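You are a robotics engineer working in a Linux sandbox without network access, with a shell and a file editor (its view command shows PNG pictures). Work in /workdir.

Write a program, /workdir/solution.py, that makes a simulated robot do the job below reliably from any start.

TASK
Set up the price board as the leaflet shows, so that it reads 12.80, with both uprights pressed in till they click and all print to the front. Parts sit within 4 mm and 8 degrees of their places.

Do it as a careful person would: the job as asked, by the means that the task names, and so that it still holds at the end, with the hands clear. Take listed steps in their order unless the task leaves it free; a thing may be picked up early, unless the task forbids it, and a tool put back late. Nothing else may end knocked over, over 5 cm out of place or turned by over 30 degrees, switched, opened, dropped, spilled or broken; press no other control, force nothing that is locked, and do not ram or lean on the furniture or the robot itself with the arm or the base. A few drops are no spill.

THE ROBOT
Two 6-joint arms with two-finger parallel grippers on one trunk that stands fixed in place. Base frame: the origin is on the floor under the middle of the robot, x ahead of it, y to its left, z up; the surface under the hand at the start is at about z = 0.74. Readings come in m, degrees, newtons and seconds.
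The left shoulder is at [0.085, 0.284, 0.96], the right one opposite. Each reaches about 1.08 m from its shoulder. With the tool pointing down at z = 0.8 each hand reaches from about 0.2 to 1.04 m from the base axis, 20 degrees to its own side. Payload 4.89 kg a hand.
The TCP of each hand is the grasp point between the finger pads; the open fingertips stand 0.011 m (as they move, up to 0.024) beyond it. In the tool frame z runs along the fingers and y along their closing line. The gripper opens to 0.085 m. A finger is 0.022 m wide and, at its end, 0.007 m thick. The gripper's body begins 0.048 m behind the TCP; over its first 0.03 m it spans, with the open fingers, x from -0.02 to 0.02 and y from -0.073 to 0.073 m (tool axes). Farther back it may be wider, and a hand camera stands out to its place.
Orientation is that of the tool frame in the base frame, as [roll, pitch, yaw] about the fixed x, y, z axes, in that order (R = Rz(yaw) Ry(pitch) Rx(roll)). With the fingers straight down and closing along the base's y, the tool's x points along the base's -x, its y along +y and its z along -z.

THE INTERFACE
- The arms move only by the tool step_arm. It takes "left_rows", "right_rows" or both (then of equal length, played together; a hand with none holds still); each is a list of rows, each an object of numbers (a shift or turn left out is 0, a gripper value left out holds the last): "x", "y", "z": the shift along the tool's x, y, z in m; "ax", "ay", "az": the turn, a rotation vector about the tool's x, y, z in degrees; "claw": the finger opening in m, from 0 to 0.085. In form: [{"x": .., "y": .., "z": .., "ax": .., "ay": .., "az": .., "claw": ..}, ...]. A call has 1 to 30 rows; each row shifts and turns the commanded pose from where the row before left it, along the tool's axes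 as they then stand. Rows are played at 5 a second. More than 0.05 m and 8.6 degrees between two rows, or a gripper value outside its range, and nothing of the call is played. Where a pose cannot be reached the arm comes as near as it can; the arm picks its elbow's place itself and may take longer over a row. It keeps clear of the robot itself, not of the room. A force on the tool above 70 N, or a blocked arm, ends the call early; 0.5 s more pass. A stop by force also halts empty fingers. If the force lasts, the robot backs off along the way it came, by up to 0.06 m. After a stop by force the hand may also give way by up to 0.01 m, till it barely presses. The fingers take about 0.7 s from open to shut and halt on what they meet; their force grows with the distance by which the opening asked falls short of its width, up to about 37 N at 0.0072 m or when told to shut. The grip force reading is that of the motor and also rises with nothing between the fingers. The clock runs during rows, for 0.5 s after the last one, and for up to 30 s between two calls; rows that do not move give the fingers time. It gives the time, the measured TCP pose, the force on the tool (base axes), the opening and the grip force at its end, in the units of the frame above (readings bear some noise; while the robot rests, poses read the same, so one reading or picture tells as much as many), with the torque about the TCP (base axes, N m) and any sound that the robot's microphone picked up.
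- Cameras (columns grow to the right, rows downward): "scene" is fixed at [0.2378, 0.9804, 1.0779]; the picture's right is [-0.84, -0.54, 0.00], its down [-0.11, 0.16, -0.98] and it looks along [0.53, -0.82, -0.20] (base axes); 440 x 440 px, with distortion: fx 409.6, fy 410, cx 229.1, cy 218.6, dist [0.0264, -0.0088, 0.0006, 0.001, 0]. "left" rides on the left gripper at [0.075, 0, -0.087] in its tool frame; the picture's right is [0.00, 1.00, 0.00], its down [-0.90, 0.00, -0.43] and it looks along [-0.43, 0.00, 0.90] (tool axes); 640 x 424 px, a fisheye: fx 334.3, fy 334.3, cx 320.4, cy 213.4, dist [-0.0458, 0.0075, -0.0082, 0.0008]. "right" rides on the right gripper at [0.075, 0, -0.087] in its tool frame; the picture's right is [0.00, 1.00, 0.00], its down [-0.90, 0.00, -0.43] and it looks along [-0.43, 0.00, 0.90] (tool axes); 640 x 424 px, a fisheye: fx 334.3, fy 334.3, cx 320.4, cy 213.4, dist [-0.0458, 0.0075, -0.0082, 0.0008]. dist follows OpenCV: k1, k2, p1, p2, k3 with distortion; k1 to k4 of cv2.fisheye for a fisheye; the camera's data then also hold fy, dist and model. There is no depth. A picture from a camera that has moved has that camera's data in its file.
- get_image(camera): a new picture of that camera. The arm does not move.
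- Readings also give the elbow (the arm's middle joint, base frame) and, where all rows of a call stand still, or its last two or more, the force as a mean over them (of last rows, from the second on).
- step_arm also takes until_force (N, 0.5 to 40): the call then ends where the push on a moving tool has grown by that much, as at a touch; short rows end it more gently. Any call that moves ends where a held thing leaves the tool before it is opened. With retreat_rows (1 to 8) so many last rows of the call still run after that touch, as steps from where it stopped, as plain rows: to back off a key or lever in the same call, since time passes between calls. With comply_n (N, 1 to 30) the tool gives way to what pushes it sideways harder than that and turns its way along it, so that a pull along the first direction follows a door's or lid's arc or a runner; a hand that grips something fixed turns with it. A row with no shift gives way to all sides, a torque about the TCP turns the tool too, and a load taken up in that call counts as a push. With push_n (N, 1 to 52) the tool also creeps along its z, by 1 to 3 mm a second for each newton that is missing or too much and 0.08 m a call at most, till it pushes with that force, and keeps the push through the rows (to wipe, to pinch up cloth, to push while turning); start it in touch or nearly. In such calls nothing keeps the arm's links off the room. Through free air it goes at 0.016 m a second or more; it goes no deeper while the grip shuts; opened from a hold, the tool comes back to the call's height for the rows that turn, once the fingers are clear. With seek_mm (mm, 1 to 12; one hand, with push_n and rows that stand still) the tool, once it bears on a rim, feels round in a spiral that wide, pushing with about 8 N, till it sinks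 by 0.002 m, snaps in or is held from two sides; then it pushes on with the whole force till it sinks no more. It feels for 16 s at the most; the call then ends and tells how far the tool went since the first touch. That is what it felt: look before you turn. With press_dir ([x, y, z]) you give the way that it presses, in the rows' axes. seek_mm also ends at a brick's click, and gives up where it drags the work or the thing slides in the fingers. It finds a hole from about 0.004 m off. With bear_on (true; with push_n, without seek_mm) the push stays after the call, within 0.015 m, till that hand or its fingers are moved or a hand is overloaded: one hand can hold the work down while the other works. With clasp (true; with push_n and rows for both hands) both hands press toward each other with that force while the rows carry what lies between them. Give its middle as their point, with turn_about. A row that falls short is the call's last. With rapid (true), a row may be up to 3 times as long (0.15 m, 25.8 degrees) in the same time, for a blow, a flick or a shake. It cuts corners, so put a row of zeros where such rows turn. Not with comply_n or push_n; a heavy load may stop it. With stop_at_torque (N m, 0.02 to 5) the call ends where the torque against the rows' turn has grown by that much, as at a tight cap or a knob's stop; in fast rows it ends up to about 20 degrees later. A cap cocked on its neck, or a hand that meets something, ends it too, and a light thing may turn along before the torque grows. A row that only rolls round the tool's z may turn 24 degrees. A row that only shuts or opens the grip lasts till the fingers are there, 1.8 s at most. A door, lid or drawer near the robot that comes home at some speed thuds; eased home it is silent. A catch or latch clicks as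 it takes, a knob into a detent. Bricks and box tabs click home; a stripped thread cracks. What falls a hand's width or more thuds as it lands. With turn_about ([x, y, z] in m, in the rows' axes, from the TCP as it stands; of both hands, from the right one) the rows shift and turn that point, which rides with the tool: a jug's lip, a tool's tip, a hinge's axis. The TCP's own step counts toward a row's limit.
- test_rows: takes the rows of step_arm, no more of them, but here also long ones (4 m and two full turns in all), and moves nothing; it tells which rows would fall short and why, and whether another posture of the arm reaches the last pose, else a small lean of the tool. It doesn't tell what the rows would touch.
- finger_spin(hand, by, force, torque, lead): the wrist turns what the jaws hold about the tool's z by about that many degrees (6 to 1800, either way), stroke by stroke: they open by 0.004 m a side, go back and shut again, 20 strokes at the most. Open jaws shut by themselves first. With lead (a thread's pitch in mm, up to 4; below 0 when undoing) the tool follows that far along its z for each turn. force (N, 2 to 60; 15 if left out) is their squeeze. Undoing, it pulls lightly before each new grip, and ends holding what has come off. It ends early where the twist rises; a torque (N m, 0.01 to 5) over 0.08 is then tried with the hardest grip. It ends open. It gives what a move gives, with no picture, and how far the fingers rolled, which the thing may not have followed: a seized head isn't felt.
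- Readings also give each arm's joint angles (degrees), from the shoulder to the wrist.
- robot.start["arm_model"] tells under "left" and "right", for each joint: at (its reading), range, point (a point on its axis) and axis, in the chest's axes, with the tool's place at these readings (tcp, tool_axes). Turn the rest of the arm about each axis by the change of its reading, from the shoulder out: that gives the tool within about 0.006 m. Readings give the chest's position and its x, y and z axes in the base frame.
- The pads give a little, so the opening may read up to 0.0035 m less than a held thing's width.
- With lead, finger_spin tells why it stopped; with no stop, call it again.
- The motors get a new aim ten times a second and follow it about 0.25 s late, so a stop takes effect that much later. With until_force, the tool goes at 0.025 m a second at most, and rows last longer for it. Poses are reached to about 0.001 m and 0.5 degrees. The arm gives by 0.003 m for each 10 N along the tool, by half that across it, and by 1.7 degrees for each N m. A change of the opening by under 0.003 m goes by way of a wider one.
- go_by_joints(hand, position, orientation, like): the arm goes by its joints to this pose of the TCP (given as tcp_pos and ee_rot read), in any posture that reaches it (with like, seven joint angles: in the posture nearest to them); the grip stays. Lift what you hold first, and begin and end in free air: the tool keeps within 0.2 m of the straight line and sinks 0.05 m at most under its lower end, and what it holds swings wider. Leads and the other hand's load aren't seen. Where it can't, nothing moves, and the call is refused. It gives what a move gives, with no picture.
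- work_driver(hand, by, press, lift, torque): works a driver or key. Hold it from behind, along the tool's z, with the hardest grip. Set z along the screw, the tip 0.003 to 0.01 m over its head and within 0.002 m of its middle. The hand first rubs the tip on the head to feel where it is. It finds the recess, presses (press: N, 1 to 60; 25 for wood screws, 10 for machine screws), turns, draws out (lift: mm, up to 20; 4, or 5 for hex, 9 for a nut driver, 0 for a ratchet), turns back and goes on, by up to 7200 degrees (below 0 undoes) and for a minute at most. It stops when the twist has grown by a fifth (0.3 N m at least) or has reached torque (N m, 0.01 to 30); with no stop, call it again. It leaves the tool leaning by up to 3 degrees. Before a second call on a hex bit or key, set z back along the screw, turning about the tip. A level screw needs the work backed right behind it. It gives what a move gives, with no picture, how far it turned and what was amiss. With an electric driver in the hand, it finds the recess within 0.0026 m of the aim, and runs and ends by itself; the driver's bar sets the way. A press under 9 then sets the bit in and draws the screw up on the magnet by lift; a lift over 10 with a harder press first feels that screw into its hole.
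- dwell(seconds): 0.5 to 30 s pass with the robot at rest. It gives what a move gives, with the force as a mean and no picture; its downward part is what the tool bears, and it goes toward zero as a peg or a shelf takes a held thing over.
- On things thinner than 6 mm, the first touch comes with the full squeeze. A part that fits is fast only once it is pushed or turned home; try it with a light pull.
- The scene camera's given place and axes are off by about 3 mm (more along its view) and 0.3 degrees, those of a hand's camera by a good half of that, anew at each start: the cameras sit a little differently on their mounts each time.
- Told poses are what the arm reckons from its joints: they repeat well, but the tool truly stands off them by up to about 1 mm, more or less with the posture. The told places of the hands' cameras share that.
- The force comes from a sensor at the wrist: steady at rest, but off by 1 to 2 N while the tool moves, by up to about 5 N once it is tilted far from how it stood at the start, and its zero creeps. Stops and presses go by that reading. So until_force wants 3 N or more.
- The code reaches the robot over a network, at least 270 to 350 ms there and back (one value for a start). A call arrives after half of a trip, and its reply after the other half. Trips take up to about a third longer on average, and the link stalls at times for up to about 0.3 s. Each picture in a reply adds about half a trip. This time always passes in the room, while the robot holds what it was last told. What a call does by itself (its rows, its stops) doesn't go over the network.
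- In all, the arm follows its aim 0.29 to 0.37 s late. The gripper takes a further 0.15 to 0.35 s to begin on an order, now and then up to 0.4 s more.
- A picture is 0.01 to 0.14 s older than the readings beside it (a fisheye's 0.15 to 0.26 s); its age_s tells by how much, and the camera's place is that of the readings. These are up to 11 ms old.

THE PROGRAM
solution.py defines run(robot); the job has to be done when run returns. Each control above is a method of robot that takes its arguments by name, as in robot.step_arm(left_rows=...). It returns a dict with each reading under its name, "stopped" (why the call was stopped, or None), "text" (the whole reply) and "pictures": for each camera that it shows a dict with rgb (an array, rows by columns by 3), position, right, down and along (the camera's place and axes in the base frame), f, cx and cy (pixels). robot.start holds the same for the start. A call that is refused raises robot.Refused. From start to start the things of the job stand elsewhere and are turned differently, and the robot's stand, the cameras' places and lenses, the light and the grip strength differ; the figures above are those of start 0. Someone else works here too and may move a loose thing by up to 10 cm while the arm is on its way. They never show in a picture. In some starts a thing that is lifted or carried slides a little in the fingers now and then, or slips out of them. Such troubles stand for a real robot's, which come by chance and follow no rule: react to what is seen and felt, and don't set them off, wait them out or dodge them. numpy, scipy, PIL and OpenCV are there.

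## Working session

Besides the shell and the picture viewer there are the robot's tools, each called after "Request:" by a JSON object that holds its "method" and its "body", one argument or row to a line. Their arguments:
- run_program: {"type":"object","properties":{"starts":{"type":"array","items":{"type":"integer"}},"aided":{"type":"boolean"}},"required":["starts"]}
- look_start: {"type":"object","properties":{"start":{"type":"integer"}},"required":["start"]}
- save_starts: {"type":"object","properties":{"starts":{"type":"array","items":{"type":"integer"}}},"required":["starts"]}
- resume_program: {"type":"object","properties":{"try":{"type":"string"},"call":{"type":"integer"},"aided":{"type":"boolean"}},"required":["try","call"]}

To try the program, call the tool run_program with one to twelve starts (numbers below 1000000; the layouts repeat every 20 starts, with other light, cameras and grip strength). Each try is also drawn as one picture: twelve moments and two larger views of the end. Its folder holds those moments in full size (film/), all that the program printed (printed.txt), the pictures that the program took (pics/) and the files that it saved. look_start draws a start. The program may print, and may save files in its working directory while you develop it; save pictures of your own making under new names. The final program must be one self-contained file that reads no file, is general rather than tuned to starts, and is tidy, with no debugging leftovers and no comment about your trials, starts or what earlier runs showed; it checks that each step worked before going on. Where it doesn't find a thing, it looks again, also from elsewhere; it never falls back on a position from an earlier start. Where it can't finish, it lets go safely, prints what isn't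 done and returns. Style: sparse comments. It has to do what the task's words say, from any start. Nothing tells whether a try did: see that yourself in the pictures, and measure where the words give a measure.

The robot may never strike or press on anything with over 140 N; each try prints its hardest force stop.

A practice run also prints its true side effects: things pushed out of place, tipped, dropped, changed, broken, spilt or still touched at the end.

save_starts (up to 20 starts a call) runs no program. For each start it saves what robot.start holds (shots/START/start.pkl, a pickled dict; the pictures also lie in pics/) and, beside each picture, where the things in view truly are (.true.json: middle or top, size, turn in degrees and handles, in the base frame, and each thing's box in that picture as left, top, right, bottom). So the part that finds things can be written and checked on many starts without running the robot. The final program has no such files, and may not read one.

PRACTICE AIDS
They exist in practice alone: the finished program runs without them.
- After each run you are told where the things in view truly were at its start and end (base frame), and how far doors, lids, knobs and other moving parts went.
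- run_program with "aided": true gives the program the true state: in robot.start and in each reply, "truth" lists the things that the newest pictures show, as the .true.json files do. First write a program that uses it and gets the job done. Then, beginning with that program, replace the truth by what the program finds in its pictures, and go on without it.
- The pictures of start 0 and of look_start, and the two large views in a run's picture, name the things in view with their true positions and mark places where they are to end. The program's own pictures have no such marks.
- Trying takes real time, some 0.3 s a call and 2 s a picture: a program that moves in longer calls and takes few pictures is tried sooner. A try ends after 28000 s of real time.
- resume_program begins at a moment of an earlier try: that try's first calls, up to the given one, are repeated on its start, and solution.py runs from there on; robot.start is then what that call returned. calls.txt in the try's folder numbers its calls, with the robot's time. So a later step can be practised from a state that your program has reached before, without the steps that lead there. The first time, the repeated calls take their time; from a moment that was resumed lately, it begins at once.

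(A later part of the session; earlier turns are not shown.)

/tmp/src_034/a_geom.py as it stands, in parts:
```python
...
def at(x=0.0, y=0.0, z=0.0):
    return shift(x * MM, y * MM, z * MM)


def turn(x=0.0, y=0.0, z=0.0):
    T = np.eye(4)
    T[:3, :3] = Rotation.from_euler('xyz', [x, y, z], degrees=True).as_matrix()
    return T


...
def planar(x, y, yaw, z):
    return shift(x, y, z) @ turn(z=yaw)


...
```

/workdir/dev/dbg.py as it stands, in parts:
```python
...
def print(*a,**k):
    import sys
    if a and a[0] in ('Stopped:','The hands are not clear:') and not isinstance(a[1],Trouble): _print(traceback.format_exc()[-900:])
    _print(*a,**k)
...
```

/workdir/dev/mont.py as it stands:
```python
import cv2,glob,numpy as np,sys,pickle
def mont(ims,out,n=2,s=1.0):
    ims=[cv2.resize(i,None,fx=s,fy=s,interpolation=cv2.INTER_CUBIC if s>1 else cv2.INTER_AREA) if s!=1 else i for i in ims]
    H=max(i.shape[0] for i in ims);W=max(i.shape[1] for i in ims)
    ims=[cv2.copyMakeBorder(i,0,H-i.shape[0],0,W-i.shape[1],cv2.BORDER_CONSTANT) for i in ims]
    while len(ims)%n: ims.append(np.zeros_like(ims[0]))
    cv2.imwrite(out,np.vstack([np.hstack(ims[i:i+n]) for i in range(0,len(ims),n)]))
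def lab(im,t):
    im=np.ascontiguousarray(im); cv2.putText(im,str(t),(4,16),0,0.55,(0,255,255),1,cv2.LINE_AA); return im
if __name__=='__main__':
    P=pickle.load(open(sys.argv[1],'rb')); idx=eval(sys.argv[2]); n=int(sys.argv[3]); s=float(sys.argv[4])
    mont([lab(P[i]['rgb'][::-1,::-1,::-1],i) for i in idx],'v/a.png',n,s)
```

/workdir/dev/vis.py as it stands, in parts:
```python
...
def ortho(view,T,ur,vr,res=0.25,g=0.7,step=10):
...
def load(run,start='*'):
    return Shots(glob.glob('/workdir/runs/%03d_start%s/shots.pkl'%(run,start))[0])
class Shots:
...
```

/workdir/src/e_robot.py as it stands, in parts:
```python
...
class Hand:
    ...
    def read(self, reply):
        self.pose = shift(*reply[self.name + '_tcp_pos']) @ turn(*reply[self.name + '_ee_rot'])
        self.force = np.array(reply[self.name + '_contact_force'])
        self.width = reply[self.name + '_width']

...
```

```bash
cd /workdir && cat dev/vis.py dev/dbg.py dev/e16.py dev/drop.py | head -330; grep -l leaflet shots/*/pics/*.true.json | head; python3 - <<'E'
import json,glob
for f in glob.glob('shots/*/pics/*.true.json'):
    d=json.load(open(f))
    L=d if isinstance(d,list) else d.get('things',d)
    for t in L:
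        if 'leaflet' in json.dumps(t): print(f,t)
E
```

```text
import sys,pickle,json,glob,os
sys.path.insert(0,'/workdir/dev')
from mont import mont,lab
for _f in sorted(glob.glob('/workdir/src/*.py')): exec(compile(open(_f).read(),_f,'exec'))
np.set_printoptions(precision=2,suppress=True,linewidth=170)
MOUNT0=shift(0.075,0,-0.0878); MOUNT0[:3,:3]=np.array([[0,1,0],[-0.9027,0,-0.4302],[-0.4302,0,0.9027]]).T
def mkview(p,width=0.085):
    T=camera_pose(p); tool=T@inv(MOUNT0)
    if 'read' in p:
        h=min(['left','right'],key=lambda h:np.linalg.norm(p['read'][h+'_tcp_pos']-tool[:3,3])); width=p['read'][h+'_width']
    return View(p,screens=[(tool,gripper_shape(width))])
def draw(view,bodies,s=2,crop=None,g=0.7,flip=True,dots=True):
    im=(255*(view.rgb[:,:,::-1]/255)**g).astype(np.uint8); im=cv2.resize(im,None,fx=s,fy=s,interpolation=cv2.INTER_CUBIC)
    solids=[(b.pose,b.shape) for b in bodies]; al=[]
    for b in bodies:
        if not len(b.shape.edges): continue
        t=Trace(view,b,solids,3)
        if not t.size: continue
        f,w=t.peaks(1.0); al.append(t.uv)
        for uv,n,ff,ww in zip(t.uv,t.normal,f,w):
            d=np.array([n[1],-n[0]])*2
            P=lambda q:tuple(np.round(((q+0.5)*s-0.5)*16).astype(int))
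            cv2.line(im,P(uv-d),P(uv+d),(0,255,0) if abs(ff)<1 and ww>0.3 else (255,0,255),1,cv2.LINE_AA,4)
    if crop is True and al:
        al=np.vstack(al); crop=[max(0,al[:,0].min()-15),max(0,al[:,1].min()-15),al[:,0].max()+15,al[:,1].max()+15]
    if crop is not None and crop is not True: im=im[int(crop[1]*s):int(crop[3]*s),int(crop[0]*s):int(crop[2]*s)]
    return np.ascontiguousarray(im[::-1,::-1]) if flip and view.fisheye else im
def truth(s):
    th={}
    for c in ['scene','left','right']:
        for t in json.load(open(f'/workdir/shots/{s%20}/pics/000_{c}.true.json'))['things']:
            th[(t['name'],tuple(t['centre']))]=t
    out={}
    for k,t in th.items(): out.setdefault(k[0],[]).append(t)
    return out
def tpose(t): return planar(t['centre'][0],t['centre'][1],t['yaw'],t['foot_top_z'][0])
def ortho(view,T,ur,vr,res=0.25,g=0.7,step=10):
    U,V=np.meshgrid(np.arange(ur[0],ur[1],res),np.arange(vr[1],vr[0],-res))
    im=view.sample(view.project(apply(T,np.stack([U,V,0*U],-1)*MM)))[:,:,::-1]
    im=np.ascontiguousarray((255*np.clip(im/255,0,1)**g).astype(np.uint8))
    for u in np.arange(np.ceil(ur[0]/step),ur[1]/step)*step:
        x=int(round((u-ur[0])/res)); cv2.line(im,(x,0),(x,8),(0,255,0)); cv2.putText(im,'%d'%u,(x-10,20),0,0.35,(0,255,0))
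    for v in np.arange(np.ceil(vr[0]/step),vr[1]/step)*step:
        y=int(round((vr[1]-v)/res)); cv2.line(im,(0,y),(8,y),(0,255,0)); cv2.putText(im,'%d'%v,(10,y+4),0,0.35,(0,255,0))
    return im
from scipy.optimize import least_squares
def fitdims(build,D,free,groups,laps=3,extra=[],cam=(1.0,0.15),tie=True):
    """groups: list of (views, pose). Fits dims, poses and cameras."""
    D=dict(D); groups=[[v,T] for v,T in groups]
    for lap in range(laps):
        sh=build(D); obs=[]
        for gi,g in enumerate(groups):
            b=Body(sh,g[1],(3,3,0.01,0.01,0.01,1),reach=8 if lap==0 else 2); 
            for v in g[0]:
                if not hasattr(v,'p0'): v.p0=v.pose
                v.pose=v.p0 if lap==0 else v.pose
            fit(g[0],[b],cam); g[1]=b.pose
            for v in g[0]:
                t=Trace(v,b,[(b.pose,sh)],4)
                if not t.size: continue
                f,w=t.peaks(2.0 if lap==0 else 1.2); obs.append((gi,v,t,f,w))
        def un(x):
            d=dict(D); d.update(zip(free,x[:len(free)])); return d
        n=len(free)
        def res(x):
            s=build(un(x)); r=[]
            for k,(gi,v,t,f,w) in enumerate(obs):
                P=s.edges[t.edge,0]*(1-t.along[:,None])+s.edges[t.edge,1]*t.along[:,None]
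                c=x[n+6*k:n+6*k+6]; Tc=v.pose@twist(c*np.repeat([MM,DEG],3))
                r.append(np.sqrt(w)*(((v.project(apply(groups[gi][1],P),Tc)-t.uv)*t.normal).sum(1)-f))
                r.append(0.3*untwist(inv(v.p0)@Tc)/np.repeat([cam[0]*MM,cam[1]*DEG],3))
            return np.concatenate(r+[(x[:n]-[D[k] for k in free])*0.05])
        x=least_squares(res,np.r_[[D[k] for k in free],np.zeros(6*len(obs))],loss='soft_l1',f_scale=0.3,max_nfev=15).x
        D=un(x)
        for k,o in enumerate(obs): o[1].pose=o[1].pose@twist(x[n+6*k:n+6*k+6]*np.repeat([MM,DEG],3))
        r=res(x); print('lap',lap,'med',np.median(np.abs(r[r!=0])).round(3))
    print({k:round(float(D[k]),2) for k in free})
    return D,groups
def load(run,start='*'):
    return Shots(glob.glob('/workdir/runs/%03d_start%s/shots.pkl'%(run,start))[0])
class Shots:
    def __init__(z,f): z.S=pickle.load(open(f,'rb'))
    def __len__(z): return len(z.S)
    def __getitem__(z,i):
        if isinstance(i,slice): return [z[k] for k in range(len(z.S))[i]]
        s=z.S[i]
        v=View(dict(rgb=s['rgb'],f=s['focal'][0],fy=s['focal'][1],cx=s['centre'][0],cy=s['centre'][1],dist=s['dist'],model='fisheye'),s['pose'],[(T,gripper_shape(w)) for T,w in s['tools'].values()])
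        v.s=s; v.tool=s['tools'][s['hand']][0]; v.width=s['tools'][s['hand']][1]; v.no=i; return v
def sheet(V,idx,n=3,s=1,g=0.8):
    mont([lab((255*(V[i].rgb[::-1,::-1,::-1]/255)**g).astype(np.uint8),'%d %s'%(i,V[i].s['tag'])) for i in idx],'/workdir/v/a.png',n,s)
def tags(V): print(' '.join('%d%s:%s'%(i,v.s['hand'][0],v.s['tag'].replace(' ','_')) for i,v in enumerate(V) if i==0 or v.s['tag']!=V[i-1].s['tag']))
def restore(run,start,i,V=None,C=None):
    """A table as it was known at shot i."""
    V=V or load(run,start); s=V[i].s
    C=C or pickle.load(open('/workdir/runs/%03d_start%d/cases.pkl'%(run,start),'rb'))
    class R: pass
    r=R(); r.start=pickle.load(open(f'/workdir/shots/{start%20}/start.pkl','rb'))
    rig=Rig(r); t=Table(rig); t.edge=s['edge']
    for h in rig.hands: h.pose,h.width=s['tools'][h.name]; h.aim=h.pose; h.claw=min(h.width,OPEN); h.joints=s['joints'][h.name]
    for x,(n,p,c),ms in zip(t.things,s['things'],C['marks']):
        x.name=n; x.carrier=None; x.offset=p if p is not None else np.eye(4); x.lost=p is None; x.marks=list(MARKS.get(x.shape,())) or [Mark(*m) for m in ms]
    by={x.name:x for x in t.things[:3]}; by.update({h.name:h for h in rig.hands})
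    for x,(n,p,c) in zip(t.things,s['things']):
        x.pass_to(by.get(c))
        if c in ('left','right'): by[c].holds=by[c].width
    t.base.surveyed=t.base.pose
    for x,seat in zip(t.uprights+[t.rail],[(SOCKET_X,SOCKET_Y,SEAT),(-SOCKET_X,SOCKET_Y,SEAT),(0,SOCKET_Y,UPRIGHT_TOP-16)]):
        if x.carrier is t.base and not x.lost and s['tag'].split(' ',1)[-1]!=x.name: x.offset=at(*seat); t.frame.append(x)
    return rig,t,V

import pickle, time as _time, traceback
np.set_printoptions(precision=1,suppress=True,linewidth=200)
SHOTS=[]; CASES=[]; G={}
def log(*a): print('%4d'%G['rig'].reply['time'] if 'rig' in G else '',*a)
def d6(A,B): return untwist(inv(A)@B)/np.repeat([MM,DEG],3)
def wrapm(cls,name):
    def deco(f):
        old=getattr(cls,name); setattr(cls,name,lambda self,*a,**k:f(old,self,*a,**k))
    return deco
@wrapm(Table,'__init__')
def _(old,self,rig): old(self,rig); G['rig']=rig; G['table']=self
@wrapm(Rig,'look')
def _(old,self,hand,*a,**k):
    v=old(self,hand,*a,**k); t=G['table']; v.no=len(SHOTS)
    for th in self.reply.get('truth',{}).get('things',[]) if isinstance(self.reply.get('truth'),dict) else self.reply.get('truth',[]): G.setdefault('truth',{}).setdefault(th['name'],[]).append((len(SHOTS),th))
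    SHOTS.append(dict(hand=hand.name,rgb=v.rgb.astype(np.uint8),focal=v.focal,centre=v.centre,dist=v.dist,pose=v.pose.copy(),mend=hand.mend.copy(),
       tools={h.name:(h.pose.copy(),h.width) for h in self.hands},joints={h.name:self.reply[h.name+'_joint angles'] for h in self.hands},t=self.reply['time'],tag=G.get('tag',''),edge=t.edge,
       things=[(x.name,x.pose if x in t.known() else None,getattr(x.carrier,'name',None)) for x in t.things]))
    return v
@wrapm(Rig,'take')
def _(old,self,reply):
    old(self,reply)
    ex=[l.split('; the commanded')[0] for l in reply['text'].split('\n') if not l.startswith(('left','right','chest','time','truth')) and l.strip() and 'as much as was asked' not in l and 'stops so far' not in l and 'picture' not in l.lower()]
    if reply.get('stopped'): G['stop']=(reply['stopped'][:60],[(h.pose.copy(),h.force) for h in self.hands])
    if ex: log('!!',' | '.join(ex)[:160],[(h.pose[:3,3]/MM).round().tolist()+[round(h.width/MM,1)] for h in self.hands])
_print=print
def print(*a,**k):
    import sys
    if a and a[0] in ('Stopped:','The hands are not clear:') and not isinstance(a[1],Trouble): _print(traceback.format_exc()[-900:])
    _print(*a,**k)
def _tinit(self,*a): Exception.__init__(self,*a); log('TROUBLE',*a)
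Trouble.__init__=_tinit
@wrapm(Table,'measure')
def _(old,self,views,bodies,*a,**k):
    r=old(self,views,bodies,*a,**k); G.setdefault('meas',[]).append((bodies,[getattr(v,'no',-1) for v in views])); return r
def meas():
    if not G['meas']: return ''
    bs,nos=max(G['meas'],key=lambda m:list(m[0].values())[-1].seen*list(m[0].values())[-1].match)
    return '#%s '%nos[0]+' '.join('%s %.2f/%d'%(t.name[:2],b.match,b.seen) for t,b in bs.items())
def f1(v): return '['+' '.join('%.1f'%x for x in np.ravel(v))+']'
@wrapm(Thing,'credit')
def _(old,self,body,views):
    G['like']=max([G.get('like',-1)]+[s for s in [likeness(m,v,body.pose) for m in self.marks for v in views] if s is not None]); return old(self,body,views)
@wrapm(Fitter,'sight')
def _(old,self,job,*a,**k):
    G['meas']=[]; G['like']=-1; p=job.part.pose; G['tag']='sight '+job.part.name; r=old(self,job,*a,**k)
    m=d6(p,job.part.pose)
    log('  sight' if r else '  NOSIGHT',meas(),'L%.2f'%G['like'],'MOVED '+f1(m) if np.abs(m).max()>2 else '','at',f1(d6(self.seat(job),job.part.pose))); return r
@wrapm(Fitter,'watch')
def _(old,self,job,hand,*a):
    r=old(self,job,hand,*a)
    if not r: log('  NOWATCH')
    return r
@wrapm(Handler,'sight_held')
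def _(old,self,part):
    G['meas']=[]; G['like']=-1; p=part.pose; G['tag']='held '+part.name; old(self,part); log('  held',meas(),'L%.2f'%G['like'],f1(d6(p,part.pose)))
@wrapm(Fitter,'bring')
def _(old,self,job,h,f):
    r=old(self,job,h,f)
    if r or h<0: log('  bring',h,bool(r),f1(d6(self.seat(job),job.part.pose)))
    return r
@wrapm(Fitter,'fit_part')
def _(old,self,job):
    G['tag']='ref '+job.part.name; G['job']=job; log('PART',job.part.name,'call',G['calls']); save_state(job); old(self,job)
@wrapm(Fitter,'press')
def _(old,self,job,hand): log('  PRESS',self.offset(job)); old(self,job,hand)
@wrapm(Fitter,'misplaced')
def _(old,self,jobs):
    G['meas']=[]; G['tag']='final'; r=old(self,jobs); bs=G['meas'][-1][0]; log('final',' '.join('%s %.2f/%.1f'%(j.part.name[:2],bs[j.part].match,apart(bs[j.part].pose,self.seat(j))[0]/MM) for j in jobs if j.part in bs)); return r
@wrapm(Handler,'close_on')
def _(old,self,hand,part,grip):
    G['tag']='take '+part.name; G['stop']=None; r=old(self,hand,part,grip); g=grip.pose
    if not r and G['stop']: log('  stop',G['stop'][0],f1(d6(part.pose@g,G['stop'][1][hand.side<0][0])),[f1(x[1]) for x in G['stop'][1]])
    log('  close',r,hand.name,'w %.1f/%.1f'%(hand.width/MM,grip.width/MM),'feels'*int(grip.feels),'c','xyz'[np.abs(g[:3,1]).argmax()],'d',f1(g[:3,2]),f1(g[:3,3]/MM),'world',f1(hand.pose[:3,2]),'off',f1(d6(part.pose@g,hand.pose)[:3]) if r else ''); return r
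@wrapm(Handler,'meet')
def _(old,self,part,visits):
    t0=_time.process_time(); r=old(self,part,visits); log('  meet',len(visits),r,[(h.pose[:3,3]/MM,h.pose[:3,2]) for h in self.rig.hands],'%.0fs'%(_time.process_time()-t0)); return r
@wrapm(Handler,'recognise')
def _(old,self,part):
    if part.sightings is None: return []
    sc=[[likeness(m,v,p@w) for m in part.marks for v,p in part.sightings] for w in turnings(part.shape)]
    r=old(self,part); log('  recognise',len(r),[[round(float(s),2) for s in row if s is not None] for row in sc]); return r
@wrapm(Finder,'seek')
def _(old,self,part,*a):
    G['tag']='seek '+part.name; case=dict(name=part.name,index=self.table.things.index(part),first=len(SHOTS),before=[v.no for v in self.before],vacated=self.vacated[0],likely=list(a[0]) if a else [],marks=[(m.points,m.normal,m.shades) for m in part.marks],tries=[])
    CASES.append(case); t0=_time.process_time(); old(self,part,*a); case['pose']=part.pose
    log('  found',apply(part.pose,part.shape.middle)/MM,'up',part.pose[2,:3].round(2).tolist(),'%.0fs'%(_time.process_time()-t0))
@wrapm(Finder,'pin_down')
def _(old,self,part,views,region,poses,likely):
    G['meas']=[]; r=old(self,part,views,region,poses,likely); CASES[-1]['tries'].append(([v.no for v in views],poses,r[0].pose)); log('  pin',meas(),'region %.2f %.2f'%(region(poses[:1])[0],region(r[0].pose[None])[0]),apply(r[0].pose,part.shape.middle)/MM); return r
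@wrapm(Handler,'nudge')
def _(old,self,part):
    log('  NUDGE'); og=self.rig.go
    def go(h,*r,**k):
        a=h.aim; x=og(h,*r,**k)
        if k.get('until_force'): log('   push',h.name,f1(h.pose[:3,2]),'asked',f1((r[0]-a)[:3,3]/MM),'went',f1((h.pose-a)[:3,3]/MM),'z %.1f'%((h.pose[2,3]+h.pose[2,2]*tip_depth(0))/MM),f1(h.force),bool(x))
        return x
    self.rig.go=go
    try: old(self,part)
    finally: del self.rig.go
@wrapm(BaseMover,'step')
def _(old,self): log('base',flat(self.base.pose)*[1000,1000,1]); old(self)
def dump(): pickle.dump(SHOTS,open('shots.pkl','wb')); pickle.dump(dict(cases=CASES,states=G.get('states'),truth=G.get('truth'),marks=[[(m.points,m.normal,m.shades) for m in t.marks] for t in G['table'].things]),open('cases.pkl','wb'))
class Counter:
    def __init__(s,r): s._r=r; G['calls']=0
    def __getattr__(s,n):
        v=getattr(s._r,n)
        if n in ('step_arm','get_image','dwell','go_by_joints','test_rows'):
            def f(*a,**k): G['calls']+=1; return v(*a,**k)
            return f
        return v
def save_state(job):
    t=G['table']
    G.setdefault('states',{})[G['calls']]=dict(job=t.things.index(job.part),edge=t.edge,
      things=[(x.name,x.pose,t.things.index(x.carrier) if x.carrier else None,[(m.points,m.normal,m.shades) for m in x.marks]) for x in t.things],
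      hands=[{k:v for k,v in h.__dict__.items()} for h in t.rig.hands])
def load_state(robot,run,call):
    S=pickle.load(open('/workdir/runs/%s/cases.pkl'%run,'rb'))['states'][call]
    rig=Rig.__new__(Rig); rig.robot=robot; rig.reply=dict(robot.start,time=robot.start.get('time',0)); rig.clicked=False; rig.hands=[]
    for d in S['hands']: h=Hand.__new__(Hand); h.__dict__.update(d); rig.hands.append(h)
    rig.left,rig.right=rig.hands; t=Table(rig); t.edge=S['edge']
    for x,(n,p,c,ms) in zip(t.things,S['things']): x.name=n; x.carrier=None; x.offset=p; x.marks=[Mark(*m) for m in ms]
    for x,(n,p,c,ms) in zip(t.things,S['things']): x.pass_to(None if c is None else t.things[c])
    f=Fitter(t); jobs=f.fittings(); i=[j.part for j in jobs].index(t.things[S['job']])
    for j in jobs[:i]: f.join(j)
    return t,f,jobs,i
_run=run
def run(robot):
    robot=Counter(robot)
    try: _run(robot)
    except Exception: print(traceback.format_exc()[-900:])
    dump(); log('cpu %.0f'%_time.process_time())
    print((' '*100+'\n')*22)
@wrapm(Fitter,'clear_rail')
def _(old,self,*a): log('  CLEAR RAIL',a); old(self,*a); log('  rail at',f1(apply(inv(self.table.frame_rack.pose),self.table.rail.pose[:3,3])/MM))
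@wrapm(Table,'confirm')
def _(old,self,thing,views):
    G['meas']=[]; p=thing.pose; r=old(self,thing,views); b=G['meas'][-1][0][thing]; d=apart(p,thing.pose)[0]/MM
    if b.match<0.62 or b.seen<20 or d>6: log('  CONFIRM',thing.name,r,len(views),'#%s %.2f/%d'%(getattr(views[0],'no',-1),b.match,b.seen),'moved %.0f'%d)
    return r
@wrapm(Table,'locate')
def _(old,self,thing,hand):
    p=thing.pose; old(self,thing,hand); log('  LOCATE',thing.name,'moved %.0f'%(apart(p,thing.pose)[0]/MM))
# practice only: lets each listed part go once while it is carried to its seat
DROP=dict(parts=None,done=set(),rng=None,now=False,share=(0.25,0.95))
@wrapm(Fitter,'line_up')
def _(old,self,job,attempt):
    if DROP['rng'] is None: DROP['rng']=np.random.default_rng(int(self.rig.robot.start.get('pictures',{}).get('left',{}).get('f',1)*1e3)%100000+DROP.get('seed',0))
    DROP['now']=id(job) not in DROP['done'] and (DROP['parts'] is None or any(k in job.part.name for k in DROP['parts'])); DROP['done'].add(id(job))
    return old(self,job,attempt)
@wrapm(Rig,'play')
def _(old,self,paths,**o):
    h=list(paths)[0]
    if DROP['now'] and h.holds and len(paths)==1:
        DROP['now']=False; p=paths[h]; k=max(1,int(len(p)*DROP['rng'].uniform(*DROP['share'])))
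        old(self,{h:p[:k]}); w=h.holds; h.holds=0; h.claw=w+0.004; old(self,{h:p[k:k+2]+[p[min(k+1,len(p)-1)]]}); log('DROP at',f1(h.pose[:3,3]/MM))
        h.claw=0.0; old(self,{h:[h.aim]}); h.holds=w; self.check_holds(); return old(self,{h:p[k+2:] or p[-1:]})
    return old(self,paths,**o)
@wrapm(Fitter,'fit_part')
def _(old,self,job):
    try: old(self,job)
    except Trouble:
        log('FAILED',job.part.name); self.table.doubts=[]
        if self.handler.holder(job.part) or job.clicks or job.part is self.table.rail or job.part is self.table.name_panel: raise
DROP["seed"]=3; DROP["share"]=(0.05,0.95); DROP["parts"]=["upright","panel","rail","star","tile 8"]
# practice only: lets each listed part go once while it is carried to its seat
DROP=dict(parts=None,done=set(),rng=None,now=False,share=(0.25,0.95))
@wrapm(Fitter,'line_up')
def _(old,self,job,attempt):
    if DROP['rng'] is None: DROP['rng']=np.random.default_rng(int(self.rig.robot.start.get('pictures',{}).get('left',{}).get('f',1)*1e3)%100000+DROP.get('seed',0))
    DROP['now']=id(job) not in DROP['done'] and (DROP['parts'] is None or any(k in job.part.name for k in DROP['parts'])); DROP['done'].add(id(job))
    return old(self,job,attempt)
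@wrapm(Rig,'play')
def _(old,self,paths,**o):
    h=list(paths)[0]
    if DROP['now'] and h.holds and len(paths)==1:
        DROP['now']=False; p=paths[h]; k=max(1,int(len(p)*DROP['rng'].uniform(*DROP['share'])))
        old(self,{h:p[:k]}); w=h.holds; h.holds=0; h.claw=w+0.004; old(self,{h:p[k:k+2]+[p[min(k+1,len(p)-1)]]}); log('DROP at',f1(h.pose[:3,3]/MM))
        h.claw=0.0; old(self,{h:[h.aim]}); h.holds=w; self.check_holds(); return old(self,{h:p[k+2:] or p[-1:]})
    return old(self,paths,**o)
@wrapm(Fitter,'fit_part')
def _(old,self,job):
    try: old(self,job)
    except Trouble:
        log('FAILED',job.part.name); self.table.doubts=[]
        if self.handler.holder(job.part) or job.clicks or job.part is self.table.rail or job.part is self.table.name_panel: raise
shots/11/pics/000_left.true.json
shots/11/pics/000_right.true.json
shots/11/pics/000_scene.true.json
shots/11/pics/000_scene.true.json {'name': 'price board leaflet', 'centre': [1.025, 0.282, 0.873], 'size': [0.42, 0.193, 0.265], 'yaw': -88.0, 'tilt': 0, 'foot_top_z': [0.74, 1.005], 'box': [-2, 151, 184, 292]}
shots/11/pics/000_right.true.json {'name': 'price board leaflet', 'centre': [1.025, 0.282, 0.873], 'size': [0.42, 0.193, 0.265], 'yaw': -88.0, 'tilt': 0, 'foot_top_z': [0.74, 1.005], 'box': [409, 294, 640, 492]}
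shots/11/pics/000_left.true.json {'name': 'price board leaflet', 'centre': [1.025, 0.282, 0.873], 'size': [0.42, 0.193, 0.265], 'yaw': -88.0, 'tilt': 0, 'foot_top_z': [0.74, 1.005], 'box': [49, 280, 437, 518]}
```

```bash
cd /workdir && export OMP_NUM_THREADS=1 OPENBLAS_NUM_THREADS=1 && ls runs | sed -n '1,400p' | tr '\n' ' ' | tail -c 1500; python3 - <<'E'
exec(open('dev/vis.py').read())
ims=[]
for d in sorted(glob.glob('runs/03[67]_start*'))[:12]:
    V=Shots(d+'/shots.pkl'); v=V[4]
    ims.append(lab((255*(v.rgb[::-1,::-1,::-1]/255)**0.9).astype(np.uint8),d[5:]))
mont(ims,'v/a.png',3,0.8)
E
```

```text
002_start0 003_start8 004_start8 005_start8 006_start15 006_start17 006_start2 007_start0 008_start0 008_start1 008_start3 008_start4 008_start5 008_start9 009_start17 010_start17 011_start0 011_start1 012_start0 012_start1 013_start0 013_start1 014_start0 014_start6 015_start10 015_start16 015_start19 015_start7 016_start2 016_start3 016_start4 016_start5 017_start22 017_start23 017_start25 017_start37 018_start24 018_start28 018_start29 018_start31 023_start109 023_start111 023_start122 023_start149 023_start166 023_start172 023_start29 023_start31 024_start24 024_start28 024_start29 024_start31 025_start109 025_start114 025_start122 025_start138 025_start139 025_start149 025_start166 025_start172 026_start104 026_start108 026_start113 026_start115 026_start131 026_start139 026_start166 027_start28 027_start29 027_start31 027_start45 027_start52 028_start28 029_start28 030_start28 031_start28 032_start17 033_start200 033_start201 033_start210 033_start213 033_start214 033_start216 033_start217 033_start218 034_start202 034_start203 034_start204 034_start205 034_start206 034_start214 035_start203 036_start222 036_start223 036_start226 036_start227 036_start228 036_start229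 036_start231 036_start232 036_start235 036_start239 037_start205 037_start208 037_start209 037_start211 037_start212 037_start215 037_start219 037_start227 
```

View /workdir/v/a.png

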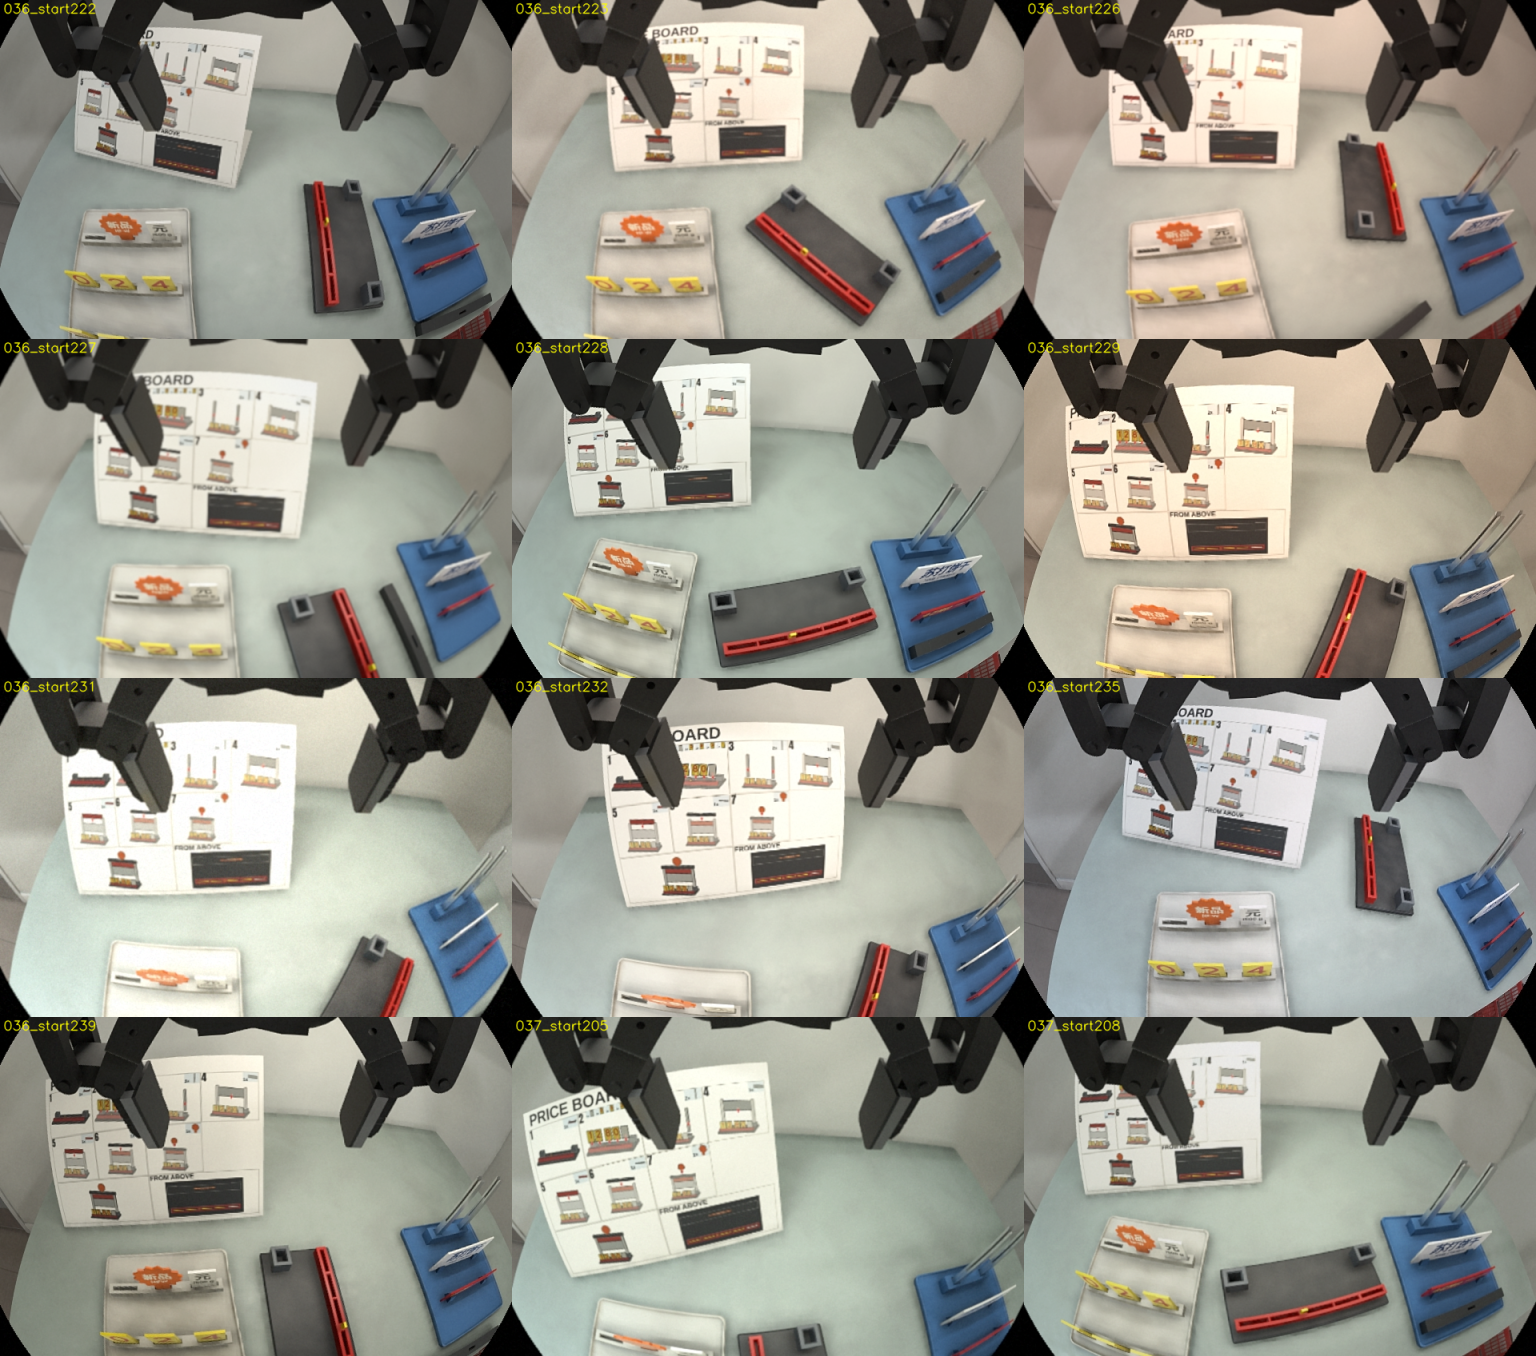

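```bash
cd /workdir && export OMP_NUM_THREADS=1 OPENBLAS_NUM_THREADS=1 && python3 - <<'E'
exec(open('dev/vis.py').read())
V=load(36,231)
T=planar(1.025,0.282,-88,0.74)
ims=[]
for i in (2,4,6):
    v=V[i]
    P=T@at(0,-96.5,0)@turn(x=60)
    ims.append(ortho(v,P,(-240,240),(-30,330),res=0.8,g=1.0,step=30))
mont(ims,'v/a.png',3,1)
E
```

```text
(no output)
```

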